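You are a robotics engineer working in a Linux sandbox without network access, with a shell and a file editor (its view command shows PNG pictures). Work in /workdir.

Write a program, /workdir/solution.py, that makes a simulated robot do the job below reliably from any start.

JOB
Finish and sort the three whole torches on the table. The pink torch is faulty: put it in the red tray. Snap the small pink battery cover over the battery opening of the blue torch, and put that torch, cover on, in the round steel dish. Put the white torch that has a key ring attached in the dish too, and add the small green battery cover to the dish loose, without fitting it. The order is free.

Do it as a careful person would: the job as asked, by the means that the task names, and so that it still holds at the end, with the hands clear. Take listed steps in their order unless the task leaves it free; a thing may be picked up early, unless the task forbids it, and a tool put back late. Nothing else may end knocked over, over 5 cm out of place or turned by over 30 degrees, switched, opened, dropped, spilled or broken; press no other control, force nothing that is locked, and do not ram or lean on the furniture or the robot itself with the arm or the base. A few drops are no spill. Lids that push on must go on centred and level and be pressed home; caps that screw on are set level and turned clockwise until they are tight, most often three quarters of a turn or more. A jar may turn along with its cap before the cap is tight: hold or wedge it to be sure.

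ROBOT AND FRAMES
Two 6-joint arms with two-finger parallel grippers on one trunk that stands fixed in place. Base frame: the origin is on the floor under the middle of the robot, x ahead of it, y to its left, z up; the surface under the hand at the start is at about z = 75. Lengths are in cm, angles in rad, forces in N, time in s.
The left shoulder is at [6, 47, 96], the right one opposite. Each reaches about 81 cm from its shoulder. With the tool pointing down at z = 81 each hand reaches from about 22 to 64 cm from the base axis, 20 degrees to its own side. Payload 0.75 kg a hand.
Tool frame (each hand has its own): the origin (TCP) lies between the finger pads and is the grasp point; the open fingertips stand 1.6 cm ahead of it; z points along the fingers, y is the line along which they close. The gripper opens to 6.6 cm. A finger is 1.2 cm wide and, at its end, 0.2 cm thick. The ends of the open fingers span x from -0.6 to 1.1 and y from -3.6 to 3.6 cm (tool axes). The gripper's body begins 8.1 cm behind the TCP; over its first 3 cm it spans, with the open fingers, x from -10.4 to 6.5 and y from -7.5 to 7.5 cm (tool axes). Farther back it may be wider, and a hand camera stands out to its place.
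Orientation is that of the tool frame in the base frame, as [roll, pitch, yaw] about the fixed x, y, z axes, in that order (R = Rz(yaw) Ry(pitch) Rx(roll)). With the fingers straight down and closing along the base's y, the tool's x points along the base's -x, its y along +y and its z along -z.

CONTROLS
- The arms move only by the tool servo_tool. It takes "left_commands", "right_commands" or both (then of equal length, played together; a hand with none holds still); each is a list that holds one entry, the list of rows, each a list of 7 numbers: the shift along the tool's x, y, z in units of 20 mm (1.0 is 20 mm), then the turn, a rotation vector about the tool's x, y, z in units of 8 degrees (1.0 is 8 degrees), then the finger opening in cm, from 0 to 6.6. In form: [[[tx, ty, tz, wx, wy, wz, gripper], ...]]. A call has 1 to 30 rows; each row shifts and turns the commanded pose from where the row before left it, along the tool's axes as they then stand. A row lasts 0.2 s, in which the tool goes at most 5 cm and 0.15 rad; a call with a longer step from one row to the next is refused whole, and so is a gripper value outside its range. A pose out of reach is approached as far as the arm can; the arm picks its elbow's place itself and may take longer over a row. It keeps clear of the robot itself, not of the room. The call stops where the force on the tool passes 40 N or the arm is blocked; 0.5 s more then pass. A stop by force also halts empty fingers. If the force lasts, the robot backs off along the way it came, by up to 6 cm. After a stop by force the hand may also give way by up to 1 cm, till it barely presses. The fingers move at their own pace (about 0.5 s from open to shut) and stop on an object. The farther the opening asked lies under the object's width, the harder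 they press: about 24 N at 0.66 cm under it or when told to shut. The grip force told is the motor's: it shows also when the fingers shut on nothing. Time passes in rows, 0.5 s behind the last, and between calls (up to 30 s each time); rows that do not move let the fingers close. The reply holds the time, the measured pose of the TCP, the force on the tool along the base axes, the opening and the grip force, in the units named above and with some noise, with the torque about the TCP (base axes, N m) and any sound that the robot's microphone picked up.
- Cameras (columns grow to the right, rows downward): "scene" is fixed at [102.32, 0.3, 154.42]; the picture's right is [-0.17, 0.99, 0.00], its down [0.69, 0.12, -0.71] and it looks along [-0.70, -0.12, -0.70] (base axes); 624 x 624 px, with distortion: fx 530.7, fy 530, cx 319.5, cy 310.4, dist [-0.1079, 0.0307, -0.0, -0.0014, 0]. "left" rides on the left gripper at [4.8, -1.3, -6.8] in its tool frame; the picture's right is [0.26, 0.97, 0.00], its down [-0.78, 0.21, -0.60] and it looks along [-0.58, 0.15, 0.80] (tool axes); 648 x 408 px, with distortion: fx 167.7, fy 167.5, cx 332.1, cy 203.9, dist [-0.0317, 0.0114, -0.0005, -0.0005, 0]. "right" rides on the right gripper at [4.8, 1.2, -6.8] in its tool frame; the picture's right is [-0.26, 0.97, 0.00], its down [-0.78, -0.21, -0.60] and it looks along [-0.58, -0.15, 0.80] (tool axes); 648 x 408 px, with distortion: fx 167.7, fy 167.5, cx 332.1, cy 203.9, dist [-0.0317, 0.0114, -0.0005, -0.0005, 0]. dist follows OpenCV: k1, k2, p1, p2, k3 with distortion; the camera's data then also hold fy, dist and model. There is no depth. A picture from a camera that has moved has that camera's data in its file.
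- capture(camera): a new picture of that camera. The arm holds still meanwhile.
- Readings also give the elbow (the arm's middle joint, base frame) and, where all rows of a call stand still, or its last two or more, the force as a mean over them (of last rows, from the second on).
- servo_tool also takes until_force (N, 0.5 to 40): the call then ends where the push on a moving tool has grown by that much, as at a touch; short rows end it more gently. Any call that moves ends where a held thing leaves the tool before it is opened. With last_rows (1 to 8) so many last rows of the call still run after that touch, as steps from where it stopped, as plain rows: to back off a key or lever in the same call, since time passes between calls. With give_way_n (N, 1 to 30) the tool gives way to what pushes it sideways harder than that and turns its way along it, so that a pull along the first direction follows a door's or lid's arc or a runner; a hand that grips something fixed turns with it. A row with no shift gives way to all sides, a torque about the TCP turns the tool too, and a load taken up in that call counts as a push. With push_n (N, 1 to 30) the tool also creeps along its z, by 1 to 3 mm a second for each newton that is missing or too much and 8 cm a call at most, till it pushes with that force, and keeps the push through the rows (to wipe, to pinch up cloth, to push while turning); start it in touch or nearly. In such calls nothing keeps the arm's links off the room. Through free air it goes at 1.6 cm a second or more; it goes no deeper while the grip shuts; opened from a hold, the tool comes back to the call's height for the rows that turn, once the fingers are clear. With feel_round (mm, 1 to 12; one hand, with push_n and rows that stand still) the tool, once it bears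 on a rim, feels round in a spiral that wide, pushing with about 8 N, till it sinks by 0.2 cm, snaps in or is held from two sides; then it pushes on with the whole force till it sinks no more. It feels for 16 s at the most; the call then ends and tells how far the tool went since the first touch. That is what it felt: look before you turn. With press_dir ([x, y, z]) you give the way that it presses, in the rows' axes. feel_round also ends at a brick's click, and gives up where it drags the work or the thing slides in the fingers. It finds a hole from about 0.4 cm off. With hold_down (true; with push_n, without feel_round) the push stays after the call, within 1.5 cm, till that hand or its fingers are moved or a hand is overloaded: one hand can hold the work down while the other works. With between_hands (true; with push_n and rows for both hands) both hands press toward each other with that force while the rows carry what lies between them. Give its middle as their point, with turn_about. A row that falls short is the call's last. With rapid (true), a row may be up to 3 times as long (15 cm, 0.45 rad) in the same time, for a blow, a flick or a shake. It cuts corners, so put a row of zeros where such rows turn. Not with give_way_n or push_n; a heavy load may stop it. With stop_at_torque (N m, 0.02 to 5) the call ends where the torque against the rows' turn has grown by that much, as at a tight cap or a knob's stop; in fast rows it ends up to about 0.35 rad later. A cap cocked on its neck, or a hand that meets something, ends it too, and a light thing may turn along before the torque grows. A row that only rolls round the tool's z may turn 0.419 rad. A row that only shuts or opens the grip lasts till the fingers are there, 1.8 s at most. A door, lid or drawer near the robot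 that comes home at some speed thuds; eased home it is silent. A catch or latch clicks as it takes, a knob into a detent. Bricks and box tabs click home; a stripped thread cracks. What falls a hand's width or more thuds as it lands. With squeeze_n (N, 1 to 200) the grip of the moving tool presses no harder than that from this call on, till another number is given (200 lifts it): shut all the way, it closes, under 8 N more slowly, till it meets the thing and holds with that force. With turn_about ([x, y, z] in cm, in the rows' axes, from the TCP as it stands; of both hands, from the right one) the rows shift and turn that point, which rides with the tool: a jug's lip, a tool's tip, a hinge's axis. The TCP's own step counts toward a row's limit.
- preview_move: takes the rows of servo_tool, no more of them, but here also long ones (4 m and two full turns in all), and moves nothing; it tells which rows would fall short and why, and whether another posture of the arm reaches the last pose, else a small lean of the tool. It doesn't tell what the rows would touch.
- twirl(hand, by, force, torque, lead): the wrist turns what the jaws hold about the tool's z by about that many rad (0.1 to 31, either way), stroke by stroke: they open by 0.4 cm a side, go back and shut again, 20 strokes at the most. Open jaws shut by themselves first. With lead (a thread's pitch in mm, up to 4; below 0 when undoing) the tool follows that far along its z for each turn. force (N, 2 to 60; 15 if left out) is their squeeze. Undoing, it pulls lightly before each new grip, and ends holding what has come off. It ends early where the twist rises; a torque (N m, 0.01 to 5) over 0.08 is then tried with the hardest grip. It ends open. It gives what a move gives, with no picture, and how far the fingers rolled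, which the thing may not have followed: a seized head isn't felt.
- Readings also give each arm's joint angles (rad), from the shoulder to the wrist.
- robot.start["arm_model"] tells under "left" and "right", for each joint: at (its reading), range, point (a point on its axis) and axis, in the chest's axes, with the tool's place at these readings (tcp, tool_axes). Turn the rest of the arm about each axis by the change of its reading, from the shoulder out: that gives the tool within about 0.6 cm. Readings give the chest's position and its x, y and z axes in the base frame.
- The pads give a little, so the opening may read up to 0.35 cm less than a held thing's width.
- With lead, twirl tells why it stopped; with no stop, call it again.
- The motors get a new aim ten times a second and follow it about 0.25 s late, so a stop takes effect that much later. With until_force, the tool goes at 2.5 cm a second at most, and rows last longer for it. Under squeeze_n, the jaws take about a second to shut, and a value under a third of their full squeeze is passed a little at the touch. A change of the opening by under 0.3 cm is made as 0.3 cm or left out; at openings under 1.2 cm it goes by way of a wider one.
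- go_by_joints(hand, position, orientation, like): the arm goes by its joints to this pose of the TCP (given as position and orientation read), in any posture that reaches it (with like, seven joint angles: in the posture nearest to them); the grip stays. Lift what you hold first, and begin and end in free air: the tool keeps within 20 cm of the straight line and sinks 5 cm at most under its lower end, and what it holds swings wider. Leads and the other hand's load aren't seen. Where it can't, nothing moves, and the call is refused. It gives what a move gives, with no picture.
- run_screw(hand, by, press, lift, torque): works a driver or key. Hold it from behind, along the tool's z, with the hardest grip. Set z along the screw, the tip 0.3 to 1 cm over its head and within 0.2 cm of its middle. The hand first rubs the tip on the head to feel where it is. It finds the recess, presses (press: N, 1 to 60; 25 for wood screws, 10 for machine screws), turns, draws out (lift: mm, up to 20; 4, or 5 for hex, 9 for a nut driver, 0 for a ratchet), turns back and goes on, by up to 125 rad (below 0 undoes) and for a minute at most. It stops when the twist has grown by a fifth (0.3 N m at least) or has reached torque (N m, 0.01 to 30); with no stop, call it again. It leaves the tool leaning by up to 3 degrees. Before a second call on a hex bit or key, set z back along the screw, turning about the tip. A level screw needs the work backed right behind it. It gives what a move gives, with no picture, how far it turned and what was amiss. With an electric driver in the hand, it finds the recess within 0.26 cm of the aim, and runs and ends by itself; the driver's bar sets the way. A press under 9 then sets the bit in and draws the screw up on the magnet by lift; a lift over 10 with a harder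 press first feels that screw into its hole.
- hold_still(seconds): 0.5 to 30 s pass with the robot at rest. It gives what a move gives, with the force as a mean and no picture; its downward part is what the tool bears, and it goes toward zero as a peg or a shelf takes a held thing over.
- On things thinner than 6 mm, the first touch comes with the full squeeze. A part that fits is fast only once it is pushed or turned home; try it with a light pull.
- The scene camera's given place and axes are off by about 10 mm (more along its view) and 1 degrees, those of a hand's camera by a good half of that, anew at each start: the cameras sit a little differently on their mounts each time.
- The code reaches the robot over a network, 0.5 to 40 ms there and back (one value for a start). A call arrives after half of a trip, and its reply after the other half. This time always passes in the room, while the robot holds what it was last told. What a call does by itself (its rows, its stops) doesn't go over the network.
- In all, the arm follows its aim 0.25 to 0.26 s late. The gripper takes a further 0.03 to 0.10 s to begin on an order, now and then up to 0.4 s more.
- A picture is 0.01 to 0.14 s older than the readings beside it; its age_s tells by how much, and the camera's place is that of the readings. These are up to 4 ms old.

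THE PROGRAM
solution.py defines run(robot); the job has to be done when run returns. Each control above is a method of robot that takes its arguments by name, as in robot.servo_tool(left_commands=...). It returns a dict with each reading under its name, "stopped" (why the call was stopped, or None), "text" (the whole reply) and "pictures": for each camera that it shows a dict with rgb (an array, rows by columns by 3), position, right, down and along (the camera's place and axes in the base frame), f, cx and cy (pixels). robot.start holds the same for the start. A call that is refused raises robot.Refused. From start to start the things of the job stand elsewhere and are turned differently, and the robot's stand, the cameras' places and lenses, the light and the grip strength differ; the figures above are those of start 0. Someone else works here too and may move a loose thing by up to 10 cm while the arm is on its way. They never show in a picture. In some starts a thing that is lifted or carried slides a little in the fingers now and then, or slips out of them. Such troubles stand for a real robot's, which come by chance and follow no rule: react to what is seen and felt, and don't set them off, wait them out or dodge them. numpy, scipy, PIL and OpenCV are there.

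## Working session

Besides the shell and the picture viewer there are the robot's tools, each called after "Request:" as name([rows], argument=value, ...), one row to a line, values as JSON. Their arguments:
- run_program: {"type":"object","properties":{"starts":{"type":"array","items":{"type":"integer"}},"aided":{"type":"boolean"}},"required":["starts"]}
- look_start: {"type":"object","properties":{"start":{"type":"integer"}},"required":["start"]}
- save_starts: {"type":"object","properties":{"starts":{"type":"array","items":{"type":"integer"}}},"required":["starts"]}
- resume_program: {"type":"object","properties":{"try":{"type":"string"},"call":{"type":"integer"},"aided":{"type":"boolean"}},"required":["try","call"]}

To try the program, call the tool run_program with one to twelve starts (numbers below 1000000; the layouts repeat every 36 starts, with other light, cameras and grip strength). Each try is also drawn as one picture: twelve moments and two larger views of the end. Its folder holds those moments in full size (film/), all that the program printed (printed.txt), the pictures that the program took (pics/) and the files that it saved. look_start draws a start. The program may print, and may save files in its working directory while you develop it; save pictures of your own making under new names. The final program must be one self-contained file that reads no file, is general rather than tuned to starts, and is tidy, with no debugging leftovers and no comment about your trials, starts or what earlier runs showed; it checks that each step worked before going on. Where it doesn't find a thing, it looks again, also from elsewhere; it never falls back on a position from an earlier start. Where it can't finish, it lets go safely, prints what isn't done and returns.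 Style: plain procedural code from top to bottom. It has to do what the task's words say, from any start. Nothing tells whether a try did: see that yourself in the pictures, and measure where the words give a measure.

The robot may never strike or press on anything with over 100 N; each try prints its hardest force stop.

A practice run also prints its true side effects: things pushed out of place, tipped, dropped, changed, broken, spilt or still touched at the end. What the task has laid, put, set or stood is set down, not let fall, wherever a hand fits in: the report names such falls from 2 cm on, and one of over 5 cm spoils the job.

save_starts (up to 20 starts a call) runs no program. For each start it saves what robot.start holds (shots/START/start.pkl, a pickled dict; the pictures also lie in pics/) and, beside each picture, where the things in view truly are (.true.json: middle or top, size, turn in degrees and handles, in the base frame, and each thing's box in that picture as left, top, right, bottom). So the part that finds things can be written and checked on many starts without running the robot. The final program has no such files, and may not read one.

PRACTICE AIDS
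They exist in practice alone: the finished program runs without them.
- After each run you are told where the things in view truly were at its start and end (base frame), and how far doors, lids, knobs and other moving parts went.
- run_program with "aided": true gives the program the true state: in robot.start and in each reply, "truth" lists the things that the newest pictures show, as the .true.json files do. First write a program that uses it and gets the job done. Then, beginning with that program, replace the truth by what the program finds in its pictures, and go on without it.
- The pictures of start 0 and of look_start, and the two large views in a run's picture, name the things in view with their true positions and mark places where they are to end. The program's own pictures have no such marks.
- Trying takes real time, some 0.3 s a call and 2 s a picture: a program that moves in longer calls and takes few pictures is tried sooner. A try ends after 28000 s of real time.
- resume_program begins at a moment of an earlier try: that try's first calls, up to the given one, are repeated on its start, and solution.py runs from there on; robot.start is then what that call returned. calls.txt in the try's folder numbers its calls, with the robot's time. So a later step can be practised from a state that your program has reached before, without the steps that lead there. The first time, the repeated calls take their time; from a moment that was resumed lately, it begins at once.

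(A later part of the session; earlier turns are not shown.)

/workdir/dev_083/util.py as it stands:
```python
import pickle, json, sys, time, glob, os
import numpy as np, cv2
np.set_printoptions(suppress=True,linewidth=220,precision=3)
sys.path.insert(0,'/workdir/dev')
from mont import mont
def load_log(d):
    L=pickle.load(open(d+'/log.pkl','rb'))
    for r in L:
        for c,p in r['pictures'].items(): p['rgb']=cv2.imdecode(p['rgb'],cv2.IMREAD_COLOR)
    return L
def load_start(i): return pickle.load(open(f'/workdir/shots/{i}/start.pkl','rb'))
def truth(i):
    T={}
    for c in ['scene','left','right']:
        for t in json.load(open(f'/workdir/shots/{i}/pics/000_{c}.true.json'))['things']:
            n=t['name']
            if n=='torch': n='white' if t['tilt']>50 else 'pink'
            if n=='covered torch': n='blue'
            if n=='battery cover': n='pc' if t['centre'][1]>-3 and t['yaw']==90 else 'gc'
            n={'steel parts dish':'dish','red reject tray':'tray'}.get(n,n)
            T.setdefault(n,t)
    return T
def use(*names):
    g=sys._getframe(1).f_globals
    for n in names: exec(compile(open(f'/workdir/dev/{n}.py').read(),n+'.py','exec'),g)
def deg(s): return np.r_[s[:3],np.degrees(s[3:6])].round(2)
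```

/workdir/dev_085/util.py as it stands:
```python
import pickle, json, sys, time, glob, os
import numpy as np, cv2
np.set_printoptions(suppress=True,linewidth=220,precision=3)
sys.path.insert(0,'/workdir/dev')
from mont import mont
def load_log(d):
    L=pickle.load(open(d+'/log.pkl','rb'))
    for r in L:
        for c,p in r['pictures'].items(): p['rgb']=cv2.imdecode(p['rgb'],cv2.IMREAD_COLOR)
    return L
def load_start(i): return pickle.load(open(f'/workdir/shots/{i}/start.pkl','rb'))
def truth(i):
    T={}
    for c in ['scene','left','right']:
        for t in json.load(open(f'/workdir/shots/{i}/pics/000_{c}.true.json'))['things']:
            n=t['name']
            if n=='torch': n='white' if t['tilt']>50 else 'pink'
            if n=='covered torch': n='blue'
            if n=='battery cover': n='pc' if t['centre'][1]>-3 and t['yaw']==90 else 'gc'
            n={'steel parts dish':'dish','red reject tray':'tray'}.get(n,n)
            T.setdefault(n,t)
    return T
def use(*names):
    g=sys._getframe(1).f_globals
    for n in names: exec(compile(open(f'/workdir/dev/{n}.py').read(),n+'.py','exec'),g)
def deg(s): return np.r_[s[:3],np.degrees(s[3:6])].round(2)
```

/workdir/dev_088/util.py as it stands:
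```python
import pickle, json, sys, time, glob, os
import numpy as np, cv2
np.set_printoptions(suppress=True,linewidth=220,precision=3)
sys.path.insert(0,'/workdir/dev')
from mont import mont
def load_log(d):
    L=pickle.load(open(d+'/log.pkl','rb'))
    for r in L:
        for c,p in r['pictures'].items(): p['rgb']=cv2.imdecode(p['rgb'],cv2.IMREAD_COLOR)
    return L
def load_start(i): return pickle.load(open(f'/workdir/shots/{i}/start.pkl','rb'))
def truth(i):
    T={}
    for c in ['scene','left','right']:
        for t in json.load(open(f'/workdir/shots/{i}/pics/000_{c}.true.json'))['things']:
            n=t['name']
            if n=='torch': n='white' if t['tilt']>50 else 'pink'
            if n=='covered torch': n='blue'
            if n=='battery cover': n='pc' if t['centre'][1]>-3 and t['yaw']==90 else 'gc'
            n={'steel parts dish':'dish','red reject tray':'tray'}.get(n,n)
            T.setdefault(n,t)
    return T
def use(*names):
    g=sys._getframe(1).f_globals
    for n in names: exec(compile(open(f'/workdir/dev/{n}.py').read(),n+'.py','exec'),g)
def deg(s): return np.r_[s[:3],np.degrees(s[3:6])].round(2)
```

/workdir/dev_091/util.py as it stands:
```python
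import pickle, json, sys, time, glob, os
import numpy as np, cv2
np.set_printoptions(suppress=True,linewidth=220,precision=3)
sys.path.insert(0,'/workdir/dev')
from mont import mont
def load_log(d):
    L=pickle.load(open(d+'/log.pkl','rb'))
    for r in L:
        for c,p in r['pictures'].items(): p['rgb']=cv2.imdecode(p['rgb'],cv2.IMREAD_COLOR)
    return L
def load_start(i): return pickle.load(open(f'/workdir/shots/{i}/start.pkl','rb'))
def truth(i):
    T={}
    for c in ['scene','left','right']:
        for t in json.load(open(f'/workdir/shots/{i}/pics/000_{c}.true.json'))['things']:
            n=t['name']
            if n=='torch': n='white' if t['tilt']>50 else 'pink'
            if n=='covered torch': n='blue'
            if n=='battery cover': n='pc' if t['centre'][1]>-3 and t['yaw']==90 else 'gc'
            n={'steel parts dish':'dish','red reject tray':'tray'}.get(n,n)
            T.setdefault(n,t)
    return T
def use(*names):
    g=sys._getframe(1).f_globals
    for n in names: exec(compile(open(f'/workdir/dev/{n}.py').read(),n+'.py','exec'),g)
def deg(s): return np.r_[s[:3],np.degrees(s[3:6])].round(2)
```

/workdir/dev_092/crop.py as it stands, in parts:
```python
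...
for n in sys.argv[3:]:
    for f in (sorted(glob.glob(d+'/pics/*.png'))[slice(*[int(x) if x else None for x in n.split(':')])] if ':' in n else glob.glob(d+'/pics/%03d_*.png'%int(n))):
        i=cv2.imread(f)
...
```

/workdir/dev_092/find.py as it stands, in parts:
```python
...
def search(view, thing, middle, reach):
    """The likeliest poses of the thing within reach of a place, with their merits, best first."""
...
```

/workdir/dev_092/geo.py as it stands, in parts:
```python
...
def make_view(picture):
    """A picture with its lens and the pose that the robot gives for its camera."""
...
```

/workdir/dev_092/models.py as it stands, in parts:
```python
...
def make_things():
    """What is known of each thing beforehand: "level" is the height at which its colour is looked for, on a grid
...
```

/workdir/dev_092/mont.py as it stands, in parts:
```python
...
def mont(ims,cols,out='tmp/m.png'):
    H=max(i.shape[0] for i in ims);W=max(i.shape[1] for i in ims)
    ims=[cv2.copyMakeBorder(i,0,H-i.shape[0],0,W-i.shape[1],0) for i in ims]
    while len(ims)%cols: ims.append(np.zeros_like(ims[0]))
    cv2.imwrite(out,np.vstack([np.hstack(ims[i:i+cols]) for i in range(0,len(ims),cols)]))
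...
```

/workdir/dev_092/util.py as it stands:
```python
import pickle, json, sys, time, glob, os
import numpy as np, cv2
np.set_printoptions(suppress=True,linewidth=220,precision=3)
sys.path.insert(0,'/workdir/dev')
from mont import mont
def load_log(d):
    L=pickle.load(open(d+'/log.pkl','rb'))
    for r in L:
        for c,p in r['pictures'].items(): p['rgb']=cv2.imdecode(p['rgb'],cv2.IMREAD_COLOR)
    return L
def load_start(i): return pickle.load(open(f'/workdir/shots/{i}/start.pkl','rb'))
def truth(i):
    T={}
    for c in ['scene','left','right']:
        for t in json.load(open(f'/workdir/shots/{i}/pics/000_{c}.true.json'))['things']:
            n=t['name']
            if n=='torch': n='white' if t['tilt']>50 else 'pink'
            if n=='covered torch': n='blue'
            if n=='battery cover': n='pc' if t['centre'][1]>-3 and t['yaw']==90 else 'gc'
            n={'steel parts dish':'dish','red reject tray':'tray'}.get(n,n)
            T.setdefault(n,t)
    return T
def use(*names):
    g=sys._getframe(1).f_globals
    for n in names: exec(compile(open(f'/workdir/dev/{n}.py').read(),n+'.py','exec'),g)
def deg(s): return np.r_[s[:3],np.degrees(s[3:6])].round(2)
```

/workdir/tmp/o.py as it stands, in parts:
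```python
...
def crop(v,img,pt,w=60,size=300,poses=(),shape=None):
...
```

Request:
run_program(starts=[3000,3001,3002,3003,3004,3005,3006,3007,3008,3009,3010,3011])

```text
start 3000: the program ran to its end; ended at 485 s after 258 calls; force stops 0; side effects: none; picture: runs/093_start3000/film.png
truly, at the start (base frame, cm): torch middle [53.6, 12.1, 76.5], turned 139.0 degrees; red reject tray middle [29.0, 20.5, 76.7], turned 102.0 degrees; covered torch middle [41.9, -3.9, 76.5], turned 96.0 degrees; steel parts dish middle [47.5, -19.2, 76.7], turned -158.0 degrees; battery cover middle [26.5, -19.2, 75.2], turned 7.0 degrees; torch middle [69.9, -27.8, 76.2], turned -69.0 degrees; battery cover middle [40.0, 5.0, 75.2], turned 90.0 degrees; mating upper half middle [62.0, 8.8, 75.7], turned 41.0 degrees; lower shell middle [63.5, 4.9, 75.7], turned 71.0 degrees; light module middle [63.4, -1.1, 75.7], turned -131.0 degrees; mating upper half middle [68.0, 4.4, 75.7], turned -166.0 degrees; mating upper half middle [69.9, 8.5, 75.5], turned 161.0 degrees; light module middle [63.1, -6.9, 75.5], turned -96.0 degrees; light module middle [66.6, -2.7, 75.7], turned -106.0 degrees; press ram middle [64.0, 42.0, 91.0], slid to -0.0 (shut 0.0, open 5.2); press lever middle [58.9, 46.2, 100.2], turned to -0.0 degrees (shut 0.0, open 100.0)
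truly, at the end (base frame, cm): torch middle [30.2, 22.4, 76.6], turned 148.0 degrees; red reject tray middle [29.0, 20.5, 76.7], turned 102.0 degrees; covered torch middle [48.0, -19.8, 76.7], turned 35.0 degrees; steel parts dish middle [47.5, -19.2, 76.7], turned -158.0 degrees; torch middle [46.6, -17.2, 76.7], turned 26.0 degrees; press lever middle [58.9, 46.2, 100.2], turned to -0.0 degrees (shut 0.0, open 100.0); battery cover middle [46.5, -19.3, 78.0], turned 37.0 degrees; press ram middle [64.0, 42.0, 91.0], slid to -0.0 (shut 0.0, open 5.2); screw jar middle [51.0, 61.0, 78.0], turned 90.0 degrees; microfibre cloth middle [34.8, -71.3, 75.3], its own corners [[45.7, -81.5, 75.3], [45.2, -61.0, 75.3], [24.6, -61.5, 75.3], [25.1, -81.9, 75.4]], 100% lying open
truly, parts that move: press ram slides from 0 (shut) to 52 (open) mm: -0 at the start, -0 to -0 on the way, -0 at the end; press lever turns from 0 (shut) to 100 (open) degrees: -0 at the start, -0 to -0 on the way, -0 at the end; screwdriver direction slider slides from 0 (shut) to 7 (open) mm: 0 at the start, 0 to 0 on the way, 0 at the end; tuck box lid turns from 0 (shut) to 150 (open) degrees: -0 at the start, -0 to -0 on the way, -0 at the end; torch button slides from 0 (shut) to 1 (open) mm: -0 at the start, -0 to -0 on the way, -0 at the end

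start 3001: the program ran to its end; ended at 569 s after 279 calls; force stops 0; side effects: none; picture: runs/093_start3001/film.png
truly, at the start (base frame, cm): torch middle [41.8, -3.4, 76.5], turned -134.0 degrees; red reject tray middle [38.6, 27.9, 76.7], turned -165.0 degrees; covered torch middle [32.6, -16.2, 76.5], turned -13.0 degrees; steel parts dish middle [49.4, -14.9, 76.7], turned -90.0 degrees; battery cover middle [24.2, -30.7, 75.2], turned -31.0 degrees; torch middle [64.9, -32.9, 76.2], turned -69.0 degrees; battery cover middle [35.0, 0.0, 75.2], turned 90.0 degrees; mating upper half middle [57.0, 3.8, 75.7], turned 41.0 degrees; lower shell middle [58.5, -0.1, 75.7], turned 71.0 degrees; light module middle [58.4, -6.1, 75.7], turned -131.0 degrees; mating upper half middle [63.0, -0.7, 75.7], turned -166.0 degrees; light module middle [58.1, -12.0, 75.5], turned -96.0 degrees; mating upper half middle [64.9, 3.5, 75.5], turned 161.0 degrees; light module middle [61.6, -7.7, 75.7], turned -106.0 degrees; mating upper half middle [64.1, -3.7, 75.9], turned 112.0 degrees; light module middle [62.3, -10.5, 75.7], turned 59.0 degrees
truly, at the end (base frame, cm): torch middle [40.0, 30.4, 76.9], turned -44.0 degrees; red reject tray middle [38.6, 27.9, 76.7], turned -165.0 degrees; covered torch middle [50.2, -16.7, 76.9], turned 15.0 degrees; steel parts dish middle [49.4, -14.9, 76.7], turned -90.0 degrees; battery cover middle [49.4, -14.9, 75.6], turned 32.0 degrees; torch middle [48.7, -13.4, 76.7], turned 16.0 degrees; press lever middle [53.9, 41.2, 100.2], turned to -0.0 degrees (shut 0.0, open 100.0); press ram middle [59.0, 37.0, 91.0], slid to -0.0 (shut 0.0, open 5.2); battery cover middle [49.5, -16.9, 78.8], turned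 16.0 degrees; hair tie middle [66.7, -46.2, 81.1], turned 90.0 degrees; index card middle [51.0, -67.0, 75.1], turned 90.0 degrees; tuck box lid middle [67.0, -47.0, 80.4], turned to -0.0 degrees (shut 0.0, open 150.0)
truly, parts that move: press lever turns from 0 (shut) to 100 (open) degrees: -0 at the start, -0 to -0 on the way, -0 at the end; press ram slides from 0 (shut) to 52 (open) mm: -0 at the start, -0 to -0 on the way, -0 at the end; tuck box lid turns from 0 (shut) to 150 (open) degrees: -0 at the start, -0 to -0 on the way, -0 at the end; screwdriver direction slider slides from 0 (shut) to 7 (open) mm: 0 at the start, 0 to 0 on the way, 0 at the end; screwdriver run key slides from 0 (shut) to 2 (open) mm: -0 at the start, -0 to -0 on the way, -0 at the end; module switch slides from 0 (shut) to 0 (open) mm: -0 at the start, -0 to -0 on the way, -0 at the end; torch button slides from 0 (shut) to 1 (open) mm: -0 at the start, -0 to -0 on the way, -0 at the end

start 3002: the program ran to its end; ended at 576 s after 294 calls; force stops 0; side effects: none; picture: runs/093_start3002/film.png
truly, at the start (base frame, cm): torch middle [49.2, -4.3, 76.5], turned -32.0 degrees; red reject tray middle [30.7, 27.3, 76.7], turned 80.0 degrees; covered torch middle [33.7, -15.8, 76.5], turned 40.0 degrees; steel parts dish middle [46.6, -21.7, 76.7], turned 10.0 degrees; battery cover middle [23.5, -26.6, 75.2], turned 141.0 degrees; torch middle [64.9, -27.9, 76.2], turned -69.0 degrees; battery cover middle [35.0, 5.0, 75.2], turned 90.0 degrees; mating upper half middle [57.0, 8.8, 75.7], turned 41.0 degrees; lower shell middle [58.5, 4.9, 75.7], turned 71.0 degrees; light module middle [58.4, -1.1, 75.7], turned -131.0 degrees; hair tie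 middle [66.7, -41.2, 81.1], turned 90.0 degrees; mating upper half middle [63.0, 4.3, 75.7], turned -166.0 degrees; tuck box lid middle [67.0, -42.0, 80.4], turned to -0.0 degrees (shut 0.0, open 150.0); mating upper half middle [64.9, 8.5, 75.5], turned 161.0 degrees; light module middle [58.1, -7.0, 75.5], turned -96.0 degrees; light module middle [61.6, -2.7, 75.7], turned -106.0 degrees
truly, at the end (base frame, cm): torch middle [29.7, 26.4, 76.6], turned -35.0 degrees; red reject tray middle [30.7, 27.3, 76.7], turned 80.0 degrees; covered torch middle [47.3, -22.7, 76.7], turned 46.0 degrees; steel parts dish middle [46.6, -21.7, 76.7], turned 10.0 degrees; torch middle [45.3, -19.9, 76.6], turned -131.0 degrees; battery cover middle [45.5, -22.4, 77.7], turned 46.0 degrees; press ram middle [59.0, 42.0, 91.0], slid to -0.0 (shut 0.0, open 5.2); index card middle [51.0, -62.0, 75.1], turned 90.0 degrees; microfibre cloth middle [29.8, -71.3, 75.3], its own corners [[40.6, -81.5, 75.3], [40.1, -61.1, 75.3], [19.5, -61.5, 75.3], [20.0, -81.9, 75.4]], 100% lying open; hair tie middle [66.7, -41.2, 81.1], turned 90.0 degrees; tuck box lid middle [67.0, -42.0, 80.4], turned to -0.0 degrees (shut 0.0, open 150.0)
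truly, parts that move: tuck box lid turns from 0 (shut) to 150 (open) degrees: -0 at the start, -0 to -0 on the way, -0 at the end; press lever turns from 0 (shut) to 100 (open) degrees: -0 at the start, -0 to -0 on the way, -0 at the end; press ram slides from 0 (shut) to 52 (open) mm: -0 at the start, -0 to -0 on the way, -0 at the end; screwdriver direction slider slides from 0 (shut) to 7 (open) mm: 0 at the start, 0 to 0 on the way, 0 at the end; screwdriver run key slides from 0 (shut) to 2 (open) mm: -0 at the start, -0 to -0 on the way, -0 at the end; torch button slides from 0 (shut) to 1 (open) mm: -0 at the start, -0 to -0 on the way, -0 at the end

start 3003: the program ran to its end; ended at 586 s after 291 calls; force stops 0; side effects: none; picture: runs/093_start3003/film.png
truly, at the start (base frame, cm): torch middle [41.6, 2.1, 76.5], turned 109.0 degrees; red reject tray middle [31.5, 18.7, 76.7], turned 23.0 degrees; covered torch middle [30.9, 4.6, 76.5], turned 97.0 degrees; steel parts dish middle [43.8, -28.6, 76.7], turned -176.0 degrees; torch middle [64.9, -32.9, 76.2], turned -69.0 degrees; battery cover middle [35.0, 0.0, 75.2], turned 90.0 degrees; mating upper half middle [57.0, 3.8, 75.7], turned 41.0 degrees; hair tie middle [66.7, -46.2, 81.1], turned 90.0 degrees; lower shell middle [58.5, -0.1, 75.7], turned 71.0 degrees; tuck box lid middle [67.0, -47.0, 80.4], turned to -0.0 degrees (shut 0.0, open 150.0); light module middle [58.4, -6.1, 75.7], turned -131.0 degrees; tuck box middle [66.7, -47.0, 77.7], turned 90.0 degrees; light module middle [58.1, -12.0, 75.5], turned -96.0 degrees; mating upper half middle [63.0, -0.7, 75.7], turned -166.0 degrees; tumbler lid middle [78.7, -41.6, 92.5], turned 90.0 degrees; light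 module middle [61.6, -7.7, 75.7], turned -106.0 degrees
truly, at the end (base frame, cm): torch middle [31.1, 19.2, 76.9], turned 134.0 degrees; red reject tray middle [31.5, 18.7, 76.7], turned 23.0 degrees; covered torch middle [44.9, -29.4, 76.6], turned -147.0 degrees; steel parts dish middle [43.8, -28.6, 76.7], turned -176.0 degrees; torch middle [42.8, -26.6, 76.6], turned -142.0 degrees; press lever middle [53.9, 41.2, 100.2], turned to -0.0 degrees (shut 0.0, open 100.0); battery cover middle [44.8, -27.4, 77.2], turned -147.0 degrees; press ram middle [59.0, 37.0, 91.0], slid to -0.0 (shut 0.0, open 5.2); screw jar middle [46.0, 56.0, 78.0], turned 90.0 degrees; hair tie middle [66.7, -46.2, 81.1], turned 90.0 degrees; pliers middle [29.9, 73.8, 75.8], turned 180.0 degrees
truly, parts that move: tuck box lid turns from 0 (shut) to 150 (open) degrees: -0 at the start, -0 to -0 on the way, -0 at the end; press lever turns from 0 (shut) to 100 (open) degrees: -0 at the start, -0 to -0 on the way, -0 at the end; press ram slides from 0 (shut) to 52 (open) mm: -0 at the start, -0 to -0 on the way, -0 at the end; screwdriver direction slider slides from 0 (shut) to 7 (open) mm: 0 at the start, 0 to 0 on the way, 0 at the end; screwdriver run key slides from 0 (shut) to 2 (open) mm: -0 at the start, -0 to -0 on the way, -0 at the end; torch button slides from 0 (shut) to 1 (open) mm: -0 at the start, -0 to -0 on the way, -0 at the end

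start 3004: the program ran to its end; ended at 483 s after 254 calls; force stops 0; side effects: none; picture: runs/093_start3004/film.png
truly, at the start (base frame, cm): torch middle [46.9, 17.9, 76.5], turned 156.0 degrees; red reject tray middle [28.9, 29.7, 76.7], turned -144.0 degrees; covered torch middle [29.1, -7.5, 76.5], turned -95.0 degrees; steel parts dish middle [49.9, -19.4, 76.7], turned 115.0 degrees; battery cover middle [28.5, -15.9, 75.2], turned 111.0 degrees; torch middle [64.9, -22.9, 76.2], turned -69.0 degrees; battery cover middle [35.0, 10.0, 75.2], turned 90.0 degrees; light module middle [58.1, -2.0, 75.5], turned -96.0 degrees; light module middle [62.0, -5.9, 75.5], turned -80.0 degrees; mating upper half middle [57.0, 13.8, 75.7], turned 41.0 degrees; light module middle [58.4, 3.9, 75.7], turned -131.0 degrees; light module middle [62.3, -0.5, 75.7], turned 59.0 degrees
truly, at the end (base frame, cm): torch middle [29.4, 31.8, 76.6], turned 163.0 degrees; red reject tray middle [28.9, 29.7, 76.7], turned -144.0 degrees; covered torch middle [50.5, -20.8, 76.8], turned 18.0 degrees; steel parts dish middle [50.1, -19.5, 76.7], turned 115.0 degrees; torch middle [49.9, -18.0, 76.7], turned 13.0 degrees; battery cover middle [49.3, -20.0, 78.3], turned 19.0 degrees; microfibre cloth middle [29.8, -66.3, 75.3], its own corners [[40.6, -76.5, 75.3], [40.1, -56.1, 75.3], [19.5, -56.5, 75.3], [20.0, -76.9, 75.4]], 100% lying open; index card middle [51.0, -57.0, 75.1], turned 90.0 degrees; hair tie middle [66.7, -36.2, 81.1], turned 90.0 degrees; tuck box lid middle [67.0, -37.0, 80.4], turned to -0.0 degrees (shut 0.0, open 150.0); mating upper half middle [57.0, 13.8, 75.7], turned 41.0 degrees
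truly, parts that move: press lever turns from 0 (shut) to 100 (open) degrees: -0 at the start, -0 to -0 on the way, -0 at the end; screwdriver direction slider slides from 0 (shut) to 7 (open) mm: 0 at the start, 0 to 0 on the way, 0 at the end; press ram slides from 0 (shut) to 52 (open) mm: -0 at the start, -0 to -0 on the way, -0 at the end; tuck box lid turns from 0 (shut) to 150 (open) degrees: -0 at the start, -0 to -0 on the way, -0 at the end; torch button slides from 0 (shut) to 1 (open) mm: -0 at the start, -0 to -0 on the way, -0 at the end; module switch slides from 0 (shut) to 0 (open) mm: -0 at the start, -0 to -0 on the way, -0 at the end

start 3005: the program ran to its end; ended at 1056 s after 458 calls; force stops 0; side effects: none; picture: runs/093_start3005/film.png
truly, at the start (base frame, cm): torch middle [50.5, -0.7, 76.5], turned 118.0 degrees; red reject tray middle [41.2, 33.2, 76.7], turned -79.0 degrees; covered torch middle [37.2, -14.0, 76.5], turned 164.0 degrees; steel parts dish middle [53.7, -17.4, 76.7], turned -73.0 degrees; battery cover middle [29.7, -26.7, 75.2], turned 56.0 degrees; torch middle [69.9, -27.9, 76.2], turned -69.0 degrees; battery cover middle [40.0, 5.0, 75.2], turned 90.0 degrees; light module middle [63.1, -7.0, 75.5], turned -96.0 degrees
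truly, at the end (base frame, cm): torch middle [39.6, 31.7, 76.6], turned 138.0 degrees; red reject tray middle [41.2, 33.2, 76.7], turned -79.0 degrees; covered torch middle [54.8, -17.8, 76.8], turned 37.0 degrees; steel parts dish middle [53.7, -17.4, 76.7], turned -73.0 degrees; torch middle [52.9, -15.6, 76.7], turned 30.0 degrees; press lever middle [58.9, 46.2, 100.2], turned to -0.0 degrees (shut 0.0, open 100.0); press ram middle [64.0, 42.0, 91.0], slid to -0.0 (shut 0.0, open 5.2); battery cover middle [53.4, -17.3, 78.2], turned 37.0 degrees; microfibre cloth middle [34.8, -71.3, 75.3], its own corners [[45.6, -81.5, 75.3], [45.1, -61.1, 75.3], [24.5, -61.5, 75.3], [25.0, -81.9, 75.4]], 100% lying open; index card middle [56.0, -62.0, 75.1], turned 90.0 degrees
truly, parts that move: press lever turns from 0 (shut) to 100 (open) degrees: -0 at the start, -0 to -0 on the way, -0 at the end; press ram slides from 0 (shut) to 52 (open) mm: -0 at the start, -0 to -0 on the way, -0 at the end; tuck box lid turns from 0 (shut) to 150 (open) degrees: -0 at the start, -0 to -0 on the way, -0 at the end; torch button slides from 0 (shut) to 1 (open) mm: -0 at the start, -0 to -0 on the way, -0 at the end; module switch slides from 0 (shut) to 0 (open) mm: -0 at the start, -0 to -0 on the way, -0 at the end

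start 3006: the program ran to its end; ended at 837 s after 429 calls; force stops 0; side effects: none; picture: runs/093_start3006/film.png
truly, at the start (base frame, cm): torch middle [44.8, -0.1, 76.5], turned -176.0 degrees; red reject tray middle [33.2, 16.8, 76.7], turned -111.0 degrees; covered torch middle [24.0, -10.8, 76.5], turned 133.0 degrees; steel parts dish middle [46.3, -21.2, 76.7], turned -115.0 degrees; battery cover middle [28.4, -38.7, 75.2], turned 177.0 degrees; torch middle [59.9, -27.9, 76.2], turned -69.0 degrees; battery cover middle [30.0, 5.0, 75.2], turned 90.0 degrees; mating upper half middle [52.0, 8.8, 75.7], turned 41.0 degrees; lower shell middle [53.5, 4.9, 75.7], turned 71.0 degrees; light module middle [53.4, -1.1, 75.7], turned -131.0 degrees; light module middle [53.1, -7.0, 75.5], turned -96.0 degrees; light module middle [56.6, -2.7, 75.7], turned -106.0 degrees; mating upper half middle [58.0, 4.4, 75.7], turned -166.0 degrees; light module middle [57.3, -5.5, 75.7], turned 59.0 degrees; mating upper half middle [59.1, 1.4, 75.9], turned 112.0 degrees; mating upper half middle [59.9, 8.5, 75.5], turned 161.0 degrees
truly, at the end (base frame, cm): torch middle [34.8, 17.5, 76.6], turned -47.0 degrees; red reject tray middle [33.2, 16.8, 76.7], turned -111.0 degrees; covered torch middle [46.5, -23.6, 76.9], turned 12.0 degrees; steel parts dish middle [46.6, -20.9, 76.7], turned -114.0 degrees; battery cover middle [46.9, -20.9, 75.6], turned -164.0 degrees; torch middle [46.3, -19.8, 76.7], turned 21.0 degrees; press lever middle [48.9, 46.2, 100.2], turned to -0.0 degrees (shut 0.0, open 100.0); press ram middle [54.0, 42.0, 91.0], slid to -0.0 (shut 0.0, open 5.2); battery cover middle [45.9, -24.1, 78.8], turned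 12.0 degrees; hair tie middle [61.7, -41.2, 81.1], turned 90.0 degrees; index card middle [46.0, -62.0, 75.1], turned 90.0 degrees; tuck box lid middle [62.0, -42.0, 80.4], turned to -0.0 degrees (shut 0.0, open 150.0); tuck box middle [61.7, -42.0, 77.7], turned 90.0 degrees; microfibre cloth middle [24.8, -71.3, 75.3], its own corners [[35.7, -81.5, 75.3], [35.2, -61.0, 75.3], [14.6, -61.5, 75.3], [15.1, -81.9, 75.4]], 100% lying open
truly, parts that move: press lever turns from 0 (shut) to 100 (open) degrees: -0 at the start, -0 to -0 on the way, -0 at the end; press ram slides from 0 (shut) to 52 (open) mm: -0 at the start, -0 to -0 on the way, -0 at the end; screwdriver direction slider slides from 0 (shut) to 7 (open) mm: 0 at the start, 0 to 0 on the way, 0 at the end; screwdriver run key slides from 0 (shut) to 2 (open) mm: -0 at the start, -0 to -0 on the way, -0 at the end; tuck box lid turns from 0 (shut) to 150 (open) degrees: -0 at the start, -0 to -0 on the way, -0 at the end; module switch slides from 0 (shut) to 0 (open) mm: -0 at the start, -0 to -0 on the way, -0 at the end; torch button slides from 0 (shut) to 1 (open) mm: -0 at the start, -0 to -0 on the way, -0 at the end

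start 3007: the program ran to its end; ended at 537 s after 281 calls; force stops 0; side effects: none; picture: runs/093_start3007/film.png
truly, at the start (base frame, cm): torch middle [49.7, 20.0, 76.5], turned 142.0 degrees; red reject tray middle [32.2, 25.7, 76.7], turned -125.0 degrees; covered torch middle [29.9, 0.2, 76.5], turned -176.0 degrees; steel parts dish middle [48.4, 0.2, 76.7], turned 76.0 degrees; battery cover middle [30.1, -25.8, 75.2], turned 31.0 degrees; torch middle [69.9, -17.9, 76.2], turned -69.0 degrees; battery cover middle [40.0, 15.0, 75.2], turned 90.0 degrees; mating upper half middle [62.0, 18.8, 75.7], turned 41.0 degrees; lower shell middle [63.5, 14.9, 75.7], turned 71.0 degrees; light module middle [63.4, 8.9, 75.7], turned -131.0 degrees; press lever middle [58.9, 56.2, 100.2], turned to -0.0 degrees (shut 0.0, open 100.0); light module middle [63.1, 3.0, 75.5], turned -96.0 degrees; mating upper half middle [68.0, 14.3, 75.7], turned -166.0 degrees; light module middle [66.6, 7.3, 75.7], turned -106.0 degrees; press ram middle [64.0, 52.0, 91.0], slid to -0.0 (shut 0.0, open 5.2); mating upper half middle [69.9, 18.5, 75.5], turned 161.0 degrees
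truly, at the end (base frame, cm): torch middle [29.9, 24.9, 76.6], turned 123.0 degrees; red reject tray middle [32.2, 25.7, 76.7], turned -126.0 degrees; covered torch middle [49.5, -1.2, 76.8], turned 51.0 degrees; steel parts dish middle [48.4, 0.2, 76.7], turned 76.0 degrees; battery cover middle [48.3, 0.2, 75.6], turned 45.0 degrees; torch middle [47.8, 1.4, 76.7], turned 38.0 degrees; microfibre cloth middle [34.8, -61.3, 75.3], its own corners [[45.6, -71.5, 75.3], [45.1, -51.1, 75.3], [24.5, -51.5, 75.3], [25.0, -71.9, 75.4]], 100% lying open; press lever middle [58.9, 56.2, 100.2], turned to -0.0 degrees (shut 0.0, open 100.0); index card middle [56.0, -52.0, 75.1], turned 90.0 degrees; press ram middle [64.0, 52.0, 91.0], slid to -0.0 (shut 0.0, open 5.2)
truly, parts that move: press lever turns from 0 (shut) to 100 (open) degrees: -0 at the start, -0 to -0 on the way, -0 at the end; press ram slides from 0 (shut) to 52 (open) mm: -0 at the start, -0 to -0 on the way, -0 at the end; tuck box lid turns from 0 (shut) to 150 (open) degrees: -0 at the start, -0 to -0 on the way, -0 at the end; torch button slides from 0 (shut) to 1 (open) mm: -0 at the start, -0 to -0 on the way, -0 at the end

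start 3008: the program ran to its end; ended at 514 s after 265 calls; force stops 0; side effects: none; picture: runs/093_start3008/film.png
truly, at the start (base frame, cm): torch middle [46.9, 8.9, 76.5], turned -85.0 degrees; red reject tray middle [36.9, 22.7, 76.7], turned 153.0 degrees; covered torch middle [27.8, 9.3, 76.5], turned -117.0 degrees; steel parts dish middle [45.6, -6.9, 76.7], turned -40.0 degrees; battery cover middle [22.8, -12.5, 75.2], turned -124.0 degrees; torch middle [64.9, -22.9, 76.2], turned -69.0 degrees; battery cover middle [35.0, 10.0, 75.2], turned 90.0 degrees; mating upper half middle [57.0, 13.8, 75.7], turned 41.0 degrees; lower shell middle [58.5, 9.9, 75.7], turned 71.0 degrees; light module middle [58.4, 3.9, 75.7], turned -131.0 degrees; light module middle [58.1, -2.0, 75.5], turned -96.0 degrees; light module middle [62.0, -5.9, 75.5], turned -80.0 degrees; mating upper half middle [63.0, 9.3, 75.7], turned -166.0 degrees; light module middle [61.6, 2.3, 75.7], turned -106.0 degrees; light module middle [62.3, -0.5, 75.7], turned 59.0 degrees; mating upper half middle [64.1, 6.3, 75.9], turned 112.0 degrees
truly, at the end (base frame, cm): torch middle [39.3, 24.0, 76.9], turned -58.0 degrees; red reject tray middle [36.9, 22.7, 76.7], turned 153.0 degrees; covered torch middle [46.3, -8.4, 76.7], turned 52.0 degrees; steel parts dish middle [45.6, -6.9, 76.7], turned -40.0 degrees; battery cover middle [45.5, -7.1, 75.6], turned -134.0 degrees; torch middle [44.9, -5.5, 76.7], turned 41.0 degrees; press lever middle [53.9, 51.2, 100.2], turned to -0.0 degrees (shut 0.0, open 100.0); press ram middle [59.0, 47.0, 91.0], slid to -0.0 (shut 0.0, open 5.2); microfibre cloth middle [29.8, -66.3, 75.3], its own corners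 [[40.6, -76.5, 75.3], [40.1, -56.1, 75.3], [19.5, -56.5, 75.3], [20.0, -76.9, 75.4]], 100% lying open; index card middle [51.0, -57.0, 75.1], turned 90.0 degrees; battery cover middle [44.6, -8.2, 77.9], turned 52.0 degrees; hair tie middle [66.7, -36.2, 81.1], turned 90.0 degrees; tuck box lid middle [67.0, -37.0, 80.4], turned to -0.0 degrees (shut 0.0, open 150.0); mating upper half middle [57.0, 13.8, 75.7], turned 41.0 degrees
truly, parts that move: press lever turns from 0 (shut) to 100 (open) degrees: -0 at the start, -0 to -0 on the way, -0 at the end; press ram slides from 0 (shut) to 52 (open) mm: -0 at the start, -0 to -0 on the way, -0 at the end; tuck box lid turns from 0 (shut) to 150 (open) degrees: -0 at the start, -0 to -0 on the way, -0 at the end; torch button slides from 0 (shut) to 1 (open) mm: -0 at the start, -0 to -0 on the way, -0 at the end; module switch slides from 0 (shut) to 0 (open) mm: -0 at the start, -0 to -0 on the way, -0 at the end

start 3009: the program ran to its end; ended at 605 s after 299 calls; force stops 0; side effects: none; picture: runs/093_start3009/film.png
truly, at the start (base frame, cm): torch middle [44.4, 4.8, 76.5], turned -120.0 degrees; red reject tray middle [37.0, 28.6, 76.7], turned -38.0 degrees; covered torch middle [33.3, -0.4, 76.5], turned -17.0 degrees; steel parts dish middle [51.1, -15.6, 76.7], turned 170.0 degrees; battery cover middle [24.8, -9.5, 75.2], turned -69.0 degrees; torch middle [64.9, -22.9, 76.2], turned -69.0 degrees; battery cover middle [35.0, 10.0, 75.2], turned 90.0 degrees; mating upper half middle [57.0, 13.8, 75.7], turned 41.0 degrees; lower shell middle [58.5, 9.9, 75.7], turned 71.0 degrees; light module middle [58.4, 3.9, 75.7], turned -131.0 degrees; light module middle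 [58.1, -2.0, 75.5], turned -96.0 degrees; press lever middle [53.9, 51.2, 100.2], turned to -0.0 degrees (shut 0.0, open 100.0); light module middle [62.0, -5.9, 75.5], turned -80.0 degrees; mating upper half middle [63.0, 9.3, 75.7], turned -166.0 degrees; light module middle [61.6, 2.3, 75.7], turned -106.0 degrees; light module middle [62.3, -0.5, 75.7], turned 59.0 degrees
truly, at the end (base frame, cm): torch middle [39.9, 32.5, 77.0], turned -39.0 degrees; red reject tray middle [37.0, 28.6, 76.7], turned -38.0 degrees; covered torch middle [51.7, -18.0, 76.9], turned 18.0 degrees; steel parts dish middle [51.0, -15.6, 76.7], turned 170.0 degrees; battery cover middle [51.0, -15.6, 75.6], turned -133.0 degrees; torch middle [50.3, -14.3, 76.8], turned 16.0 degrees; press lever middle [53.9, 51.2, 100.2], turned to -0.0 degrees (shut 0.0, open 100.0); press ram middle [59.0, 47.0, 91.0], slid to -0.0 (shut 0.0, open 5.2); battery cover middle [51.2, -18.7, 78.7], turned 20.0 degrees; microfibre cloth middle [29.8, -66.3, 75.3], its own corners [[40.6, -76.5, 75.3], [40.1, -56.1, 75.3], [19.5, -56.5, 75.3], [20.0, -76.9, 75.4]], 100% lying open; index card middle [51.0, -57.0, 75.1], turned 90.0 degrees; screw jar middle [46.0, 66.0, 78.0], turned 90.0 degrees; hair tie middle [66.7, -36.2, 81.1], turned 90.0 degrees; tuck box lid middle [67.0, -37.0, 80.4], turned to -0.0 degrees (shut 0.0, open 150.0); mating upper half middle [57.0, 13.8, 75.7], turned 41.0 degrees
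truly, parts that move: press lever turns from 0 (shut) to 100 (open) degrees: -0 at the start, -0 to -0 on the way, -0 at the end; press ram slides from 0 (shut) to 52 (open) mm: -0 at the start, -0 to -0 on the way, -0 at the end; tuck box lid turns from 0 (shut) to 150 (open) degrees: -0 at the start, -0 to -0 on the way, -0 at the end; torch button slides from 0 (shut) to 1 (open) mm: -0 at the start, -0 to -0 on the way, -0 at the end; module switch slides from 0 (shut) to 0 (open) mm: -0 at the start, -0 to -0 on the way, -0 at the end

start 3010: the program ran to its end; ended at 783 s after 398 calls; force stops 0; side effects: none; picture: runs/093_start3010/film.png
truly, at the start (base frame, cm): torch middle [47.0, -4.2, 76.5], turned 25.0 degrees; red reject tray middle [40.7, 11.5, 76.7], turned -148.0 degrees; covered torch middle [36.3, -4.6, 76.5], turned 169.0 degrees; steel parts dish middle [47.0, -18.4, 76.7], turned -147.0 degrees; battery cover middle [39.4, -31.0, 75.2], turned -151.0 degrees; torch middle [64.9, -32.9, 76.2], turned -69.0 degrees; battery cover middle [35.0, 0.0, 75.2], turned 90.0 degrees; mating upper half middle [57.0, 3.8, 75.7], turned 41.0 degrees; lower shell middle [58.5, -0.1, 75.7], turned 71.0 degrees; light module middle [58.4, -6.1, 75.7], turned -131.0 degrees; mating upper half middle [63.0, -0.7, 75.7], turned -166.0 degrees; press lever middle [53.9, 41.2, 100.2], turned to -0.0 degrees (shut 0.0, open 100.0); light module middle [58.1, -12.0, 75.5], turned -96.0 degrees; mating upper half middle [64.9, 3.5, 75.5], turned 161.0 degrees; press ram middle [59.0, 37.0, 91.0], slid to -0.0 (shut 0.0, open 5.2); light module middle [61.6, -7.7, 75.7], turned -106.0 degrees
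truly, at the end (base frame, cm): torch middle [40.2, 11.9, 76.9], turned 135.0 degrees; red reject tray middle [40.7, 11.5, 76.7], turned -148.0 degrees; covered torch middle [47.9, -20.0, 76.6], turned 45.0 degrees; steel parts dish middle [47.0, -18.4, 76.7], turned -147.0 degrees; torch middle [46.2, -16.8, 76.6], turned -139.0 degrees; press ram middle [59.0, 37.0, 91.0], slid to -0.0 (shut 0.0, open 5.2); battery cover middle [46.0, -19.5, 77.2], turned 45.0 degrees; torch button middle [45.0, -16.5, 76.7], slid to -0.0 (shut 0.0, open 0.1); hair tie middle [66.7, -46.2, 81.1], turned 90.0 degrees; index card middle [51.0, -67.0, 75.1], turned 90.0 degrees; tuck box lid middle [67.0, -47.0, 80.4], turned to -0.0 degrees (shut 0.0, open 150.0)
truly, parts that move: press lever turns from 0 (shut) to 100 (open) degrees: -0 at the start, -0 to -0 on the way, -0 at the end; press ram slides from 0 (shut) to 52 (open) mm: -0 at the start, -0 to -0 on the way, -0 at the end; tuck box lid turns from 0 (shut) to 150 (open) degrees: -0 at the start, -0 to -0 on the way, -0 at the end; screwdriver direction slider slides from 0 (shut) to 7 (open) mm: 0 at the start, 0 to 0 on the way, 0 at the end; screwdriver run key slides from 0 (shut) to 2 (open) mm: -0 at the start, -0 to -0 on the way, -0 at the end; torch button slides from 0 (shut) to 1 (open) mm: -0 at the start, -0 to -0 on the way, -0 at the end; module switch slides from 0 (shut) to 0 (open) mm: -0 at the start, -0 to -0 on the way, -0 at the end

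start 3011: the program ran to its end; ended at 724 s after 342 calls; force stops 0; side effects: none; picture: runs/093_start3011/film.png
truly, at the start (base frame, cm): torch middle [48.6, -0.7, 76.5], turned -50.0 degrees; red reject tray middle [35.0, 31.8, 76.7], turned 141.0 degrees; covered torch middle [28.0, -0.2, 76.5], turned -85.0 degrees; steel parts dish middle [44.9, -22.2, 76.7], turned 106.0 degrees; battery cover middle [33.4, -30.3, 75.2], turned 88.0 degrees; torch middle [64.9, -27.9, 76.2], turned -69.0 degrees; battery cover middle [35.0, 5.0, 75.2], turned 90.0 degrees; hair tie middle [66.7, -41.2, 81.1], turned 90.0 degrees; tuck box lid middle [67.0, -42.0, 80.4], turned to -0.0 degrees (shut 0.0, open 150.0); tuck box middle [66.7, -42.0, 77.7], turned 90.0 degrees; tumbler lid middle [78.7, -36.6, 92.5], turned 90.0 degrees; mating upper half middle [57.0, 8.8, 75.7], turned 41.0 degrees; lower shell middle [58.5, 4.9, 75.7], turned 71.0 degrees; light module middle [58.4, -1.1, 75.7], turned -131.0 degrees; light module middle [62.0, -10.9, 75.5], turned -80.0 degrees; drinking tumbler middle [78.7, -36.6, 83.4], turned 90.0 degrees
truly, at the end (base frame, cm): torch middle [34.6, 29.7, 76.6], turned -25.0 degrees; red reject tray middle [35.0, 31.8, 76.7], turned 141.0 degrees; covered torch middle [45.6, -24.1, 76.7], turned 32.0 degrees; steel parts dish middle [44.9, -22.2, 76.7], turned 106.0 degrees; torch middle [44.5, -21.2, 76.7], turned 29.0 degrees; press lever middle [53.9, 46.2, 100.2], turned to -0.0 degrees (shut 0.0, open 100.0); battery cover middle [44.1, -23.4, 77.8], turned 32.0 degrees; press ram middle [59.0, 42.0, 91.0], slid to -0.0 (shut 0.0, open 5.2); microfibre cloth middle [29.8, -71.3, 75.3], its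 own corners [[40.6, -81.5, 75.3], [40.1, -61.1, 75.3], [19.5, -61.5, 75.3], [20.0, -81.9, 75.4]], 100% lying open; index card middle [51.0, -62.0, 75.1], turned 90.0 degrees; hair tie middle [66.7, -41.2, 81.1], turned 90.0 degrees; tuck box lid middle [67.0, -42.0, 80.4], turned to -0.0 degrees (shut 0.0, open 150.0)
truly, parts that move: tuck box lid turns from 0 (shut) to 150 (open) degrees: -0 at the start, -0 to -0 on the way, -0 at the end; press lever turns from 0 (shut) to 100 (open) degrees: -0 at the start, -0 to -0 on the way, -0 at the end; press ram slides from 0 (shut) to 52 (open) mm: -0 at the start, -0 to -0 on the way, -0 at the end; screwdriver direction slider slides from 0 (shut) to 7 (open) mm: 0 at the start, 0 to 0 on the way, 0 at the end; screwdriver run key slides from 0 (shut) to 2 (open) mm: -0 at the start, -0 to -0 on the way, -0 at the end; torch button slides from 0 (shut) to 1 (open) mm: -0 at the start, -0 to -0 on the way, -0 at the end; module switch slides from 0 (shut) to 0 (open) mm: -0 at the start, -0 to -0 on the way, -0 at the end
```

```bash
cd /workdir; for d in runs/093_*; do echo "$d: $(cat $d/printed.txt | head -3) | $(ls $d/pics | wc -l)"; done; ls runs/093_start3005/pics | head -20; head -30 runs/093_start3005/calls.txt; grep -v "servo_tool$\|capture$" runs/093_*/calls.txt | head -30; cat runs/093_start3005/pics/$(ls runs/093_start3005/pics | grep json | tail -1)
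```

```text
runs/093_start3000:  | 120
runs/093_start3001:  | 136
runs/093_start3002:  | 140
runs/093_start3003:  | 144
runs/093_start3004:  | 124
runs/093_start3005:  | 208
runs/093_start3006:  | 206
runs/093_start3007:  | 132
runs/093_start3008:  | 128
runs/093_start3009:  | 134
runs/093_start3010:  | 198
runs/093_start3011:  | 168
000_left.json
000_left.png
000_right.json
000_right.png
000_scene.json
000_scene.png
007_left.json
007_left.png
009_left.json
009_left.png
012_left.json
012_left.png
014_left.json
014_left.png
017_left.json
017_left.png
022_right.json
022_right.png
024_right.json
024_right.png
1 5.0 s servo_tool
2 8.3 s servo_tool
3 13.8 s servo_tool
4 15.1 s servo_tool
5 15.1 s capture
6 16.4 s servo_tool
7 16.5 s capture
8 22.3 s servo_tool
9 22.3 s capture
10 25.7 s servo_tool
11 25.8 s capture
12 30.8 s servo_tool
13 30.8 s capture
14 34.6 s servo_tool
15 40.1 s servo_tool
16 41.6 s servo_tool
17 41.6 s capture
18 42.9 s servo_tool
19 42.9 s capture
20 48.8 s servo_tool
21 48.8 s capture
22 52.2 s servo_tool
23 52.2 s capture
24 57.3 s servo_tool
25 57.3 s capture
26 61.1 s servo_tool
27 69.0 s servo_tool
28 71.5 s servo_tool
29 71.5 s capture
30 78.1 s servo_tool
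{"position": [30.28, 78.89, 144.99], "right": [-0.9976, -0.0691, 0.0], "down": [-0.0436, 0.6297, -0.7756], "along": [0.0536, -0.7738, -0.6312], "f": 616.3, "cx": 319.5, "cy": 310.4, "fy": 615.5, "dist": [-0.1079, 0.0307, -0.0, -0.0014, 0], "model": "radial", "age_s": 0.031}
```

```bash
cd /workdir; cat > tmp/endv.py <<'E'
import sys,json; sys.path.insert(0,'tmp')
from o import *
# usage: endv.py batch  -> per run: hand picture over the dish before the last torch goes in; last scene crop of the dish
ims=[]
for d in sorted(glob.glob('runs/%s_*'%sys.argv[1])):
    if len(sys.argv)>2 and d[-4:] not in sys.argv[2:]: continue
    fs=sorted(glob.glob(d+'/pics/*.png'),key=lambda f:int(f.split('/')[-1].split('_')[0]))
    def load(f):
        return make_view(dict(json.load(open(f[:-3]+'json')),rgb=cv2.imread(f)[...,::-1]))
    hands=[f for f in fs if 'scene' not in f]; sc=[f for f in fs if 'scene' in f]
    T=make_things(); s=load(sc[-1]); r=search(s,T['dish'],(46,-15),(20,25)); pt=r[0][1][:3,3]+[0,0,1.5] if r else [47,-18,76]
    h=[f for f in hands if 'right' in f][-2]
    a=cv2.imread(h)[0:260,190:490]; a=cv2.resize(a,(300,260))[...,::-1]; a=np.vstack([a,np.zeros((40,300,3),np.uint8)])
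    b=crop(s,s['rgb'],pt,s['lens'][0,0]*18/np.linalg.norm(s['pose'][:3,3]-pt),300)[...,::-1]
    o=np.ascontiguousarray(np.hstack([a,b])); cv2.putText(o,d[-4:],(2,285),0,0.7,(0,255,255),2); ims.append(o[...,::-1].copy())
mont(ims,3)
E
python tmp/endv.py 093
```

```text
(no output)
```

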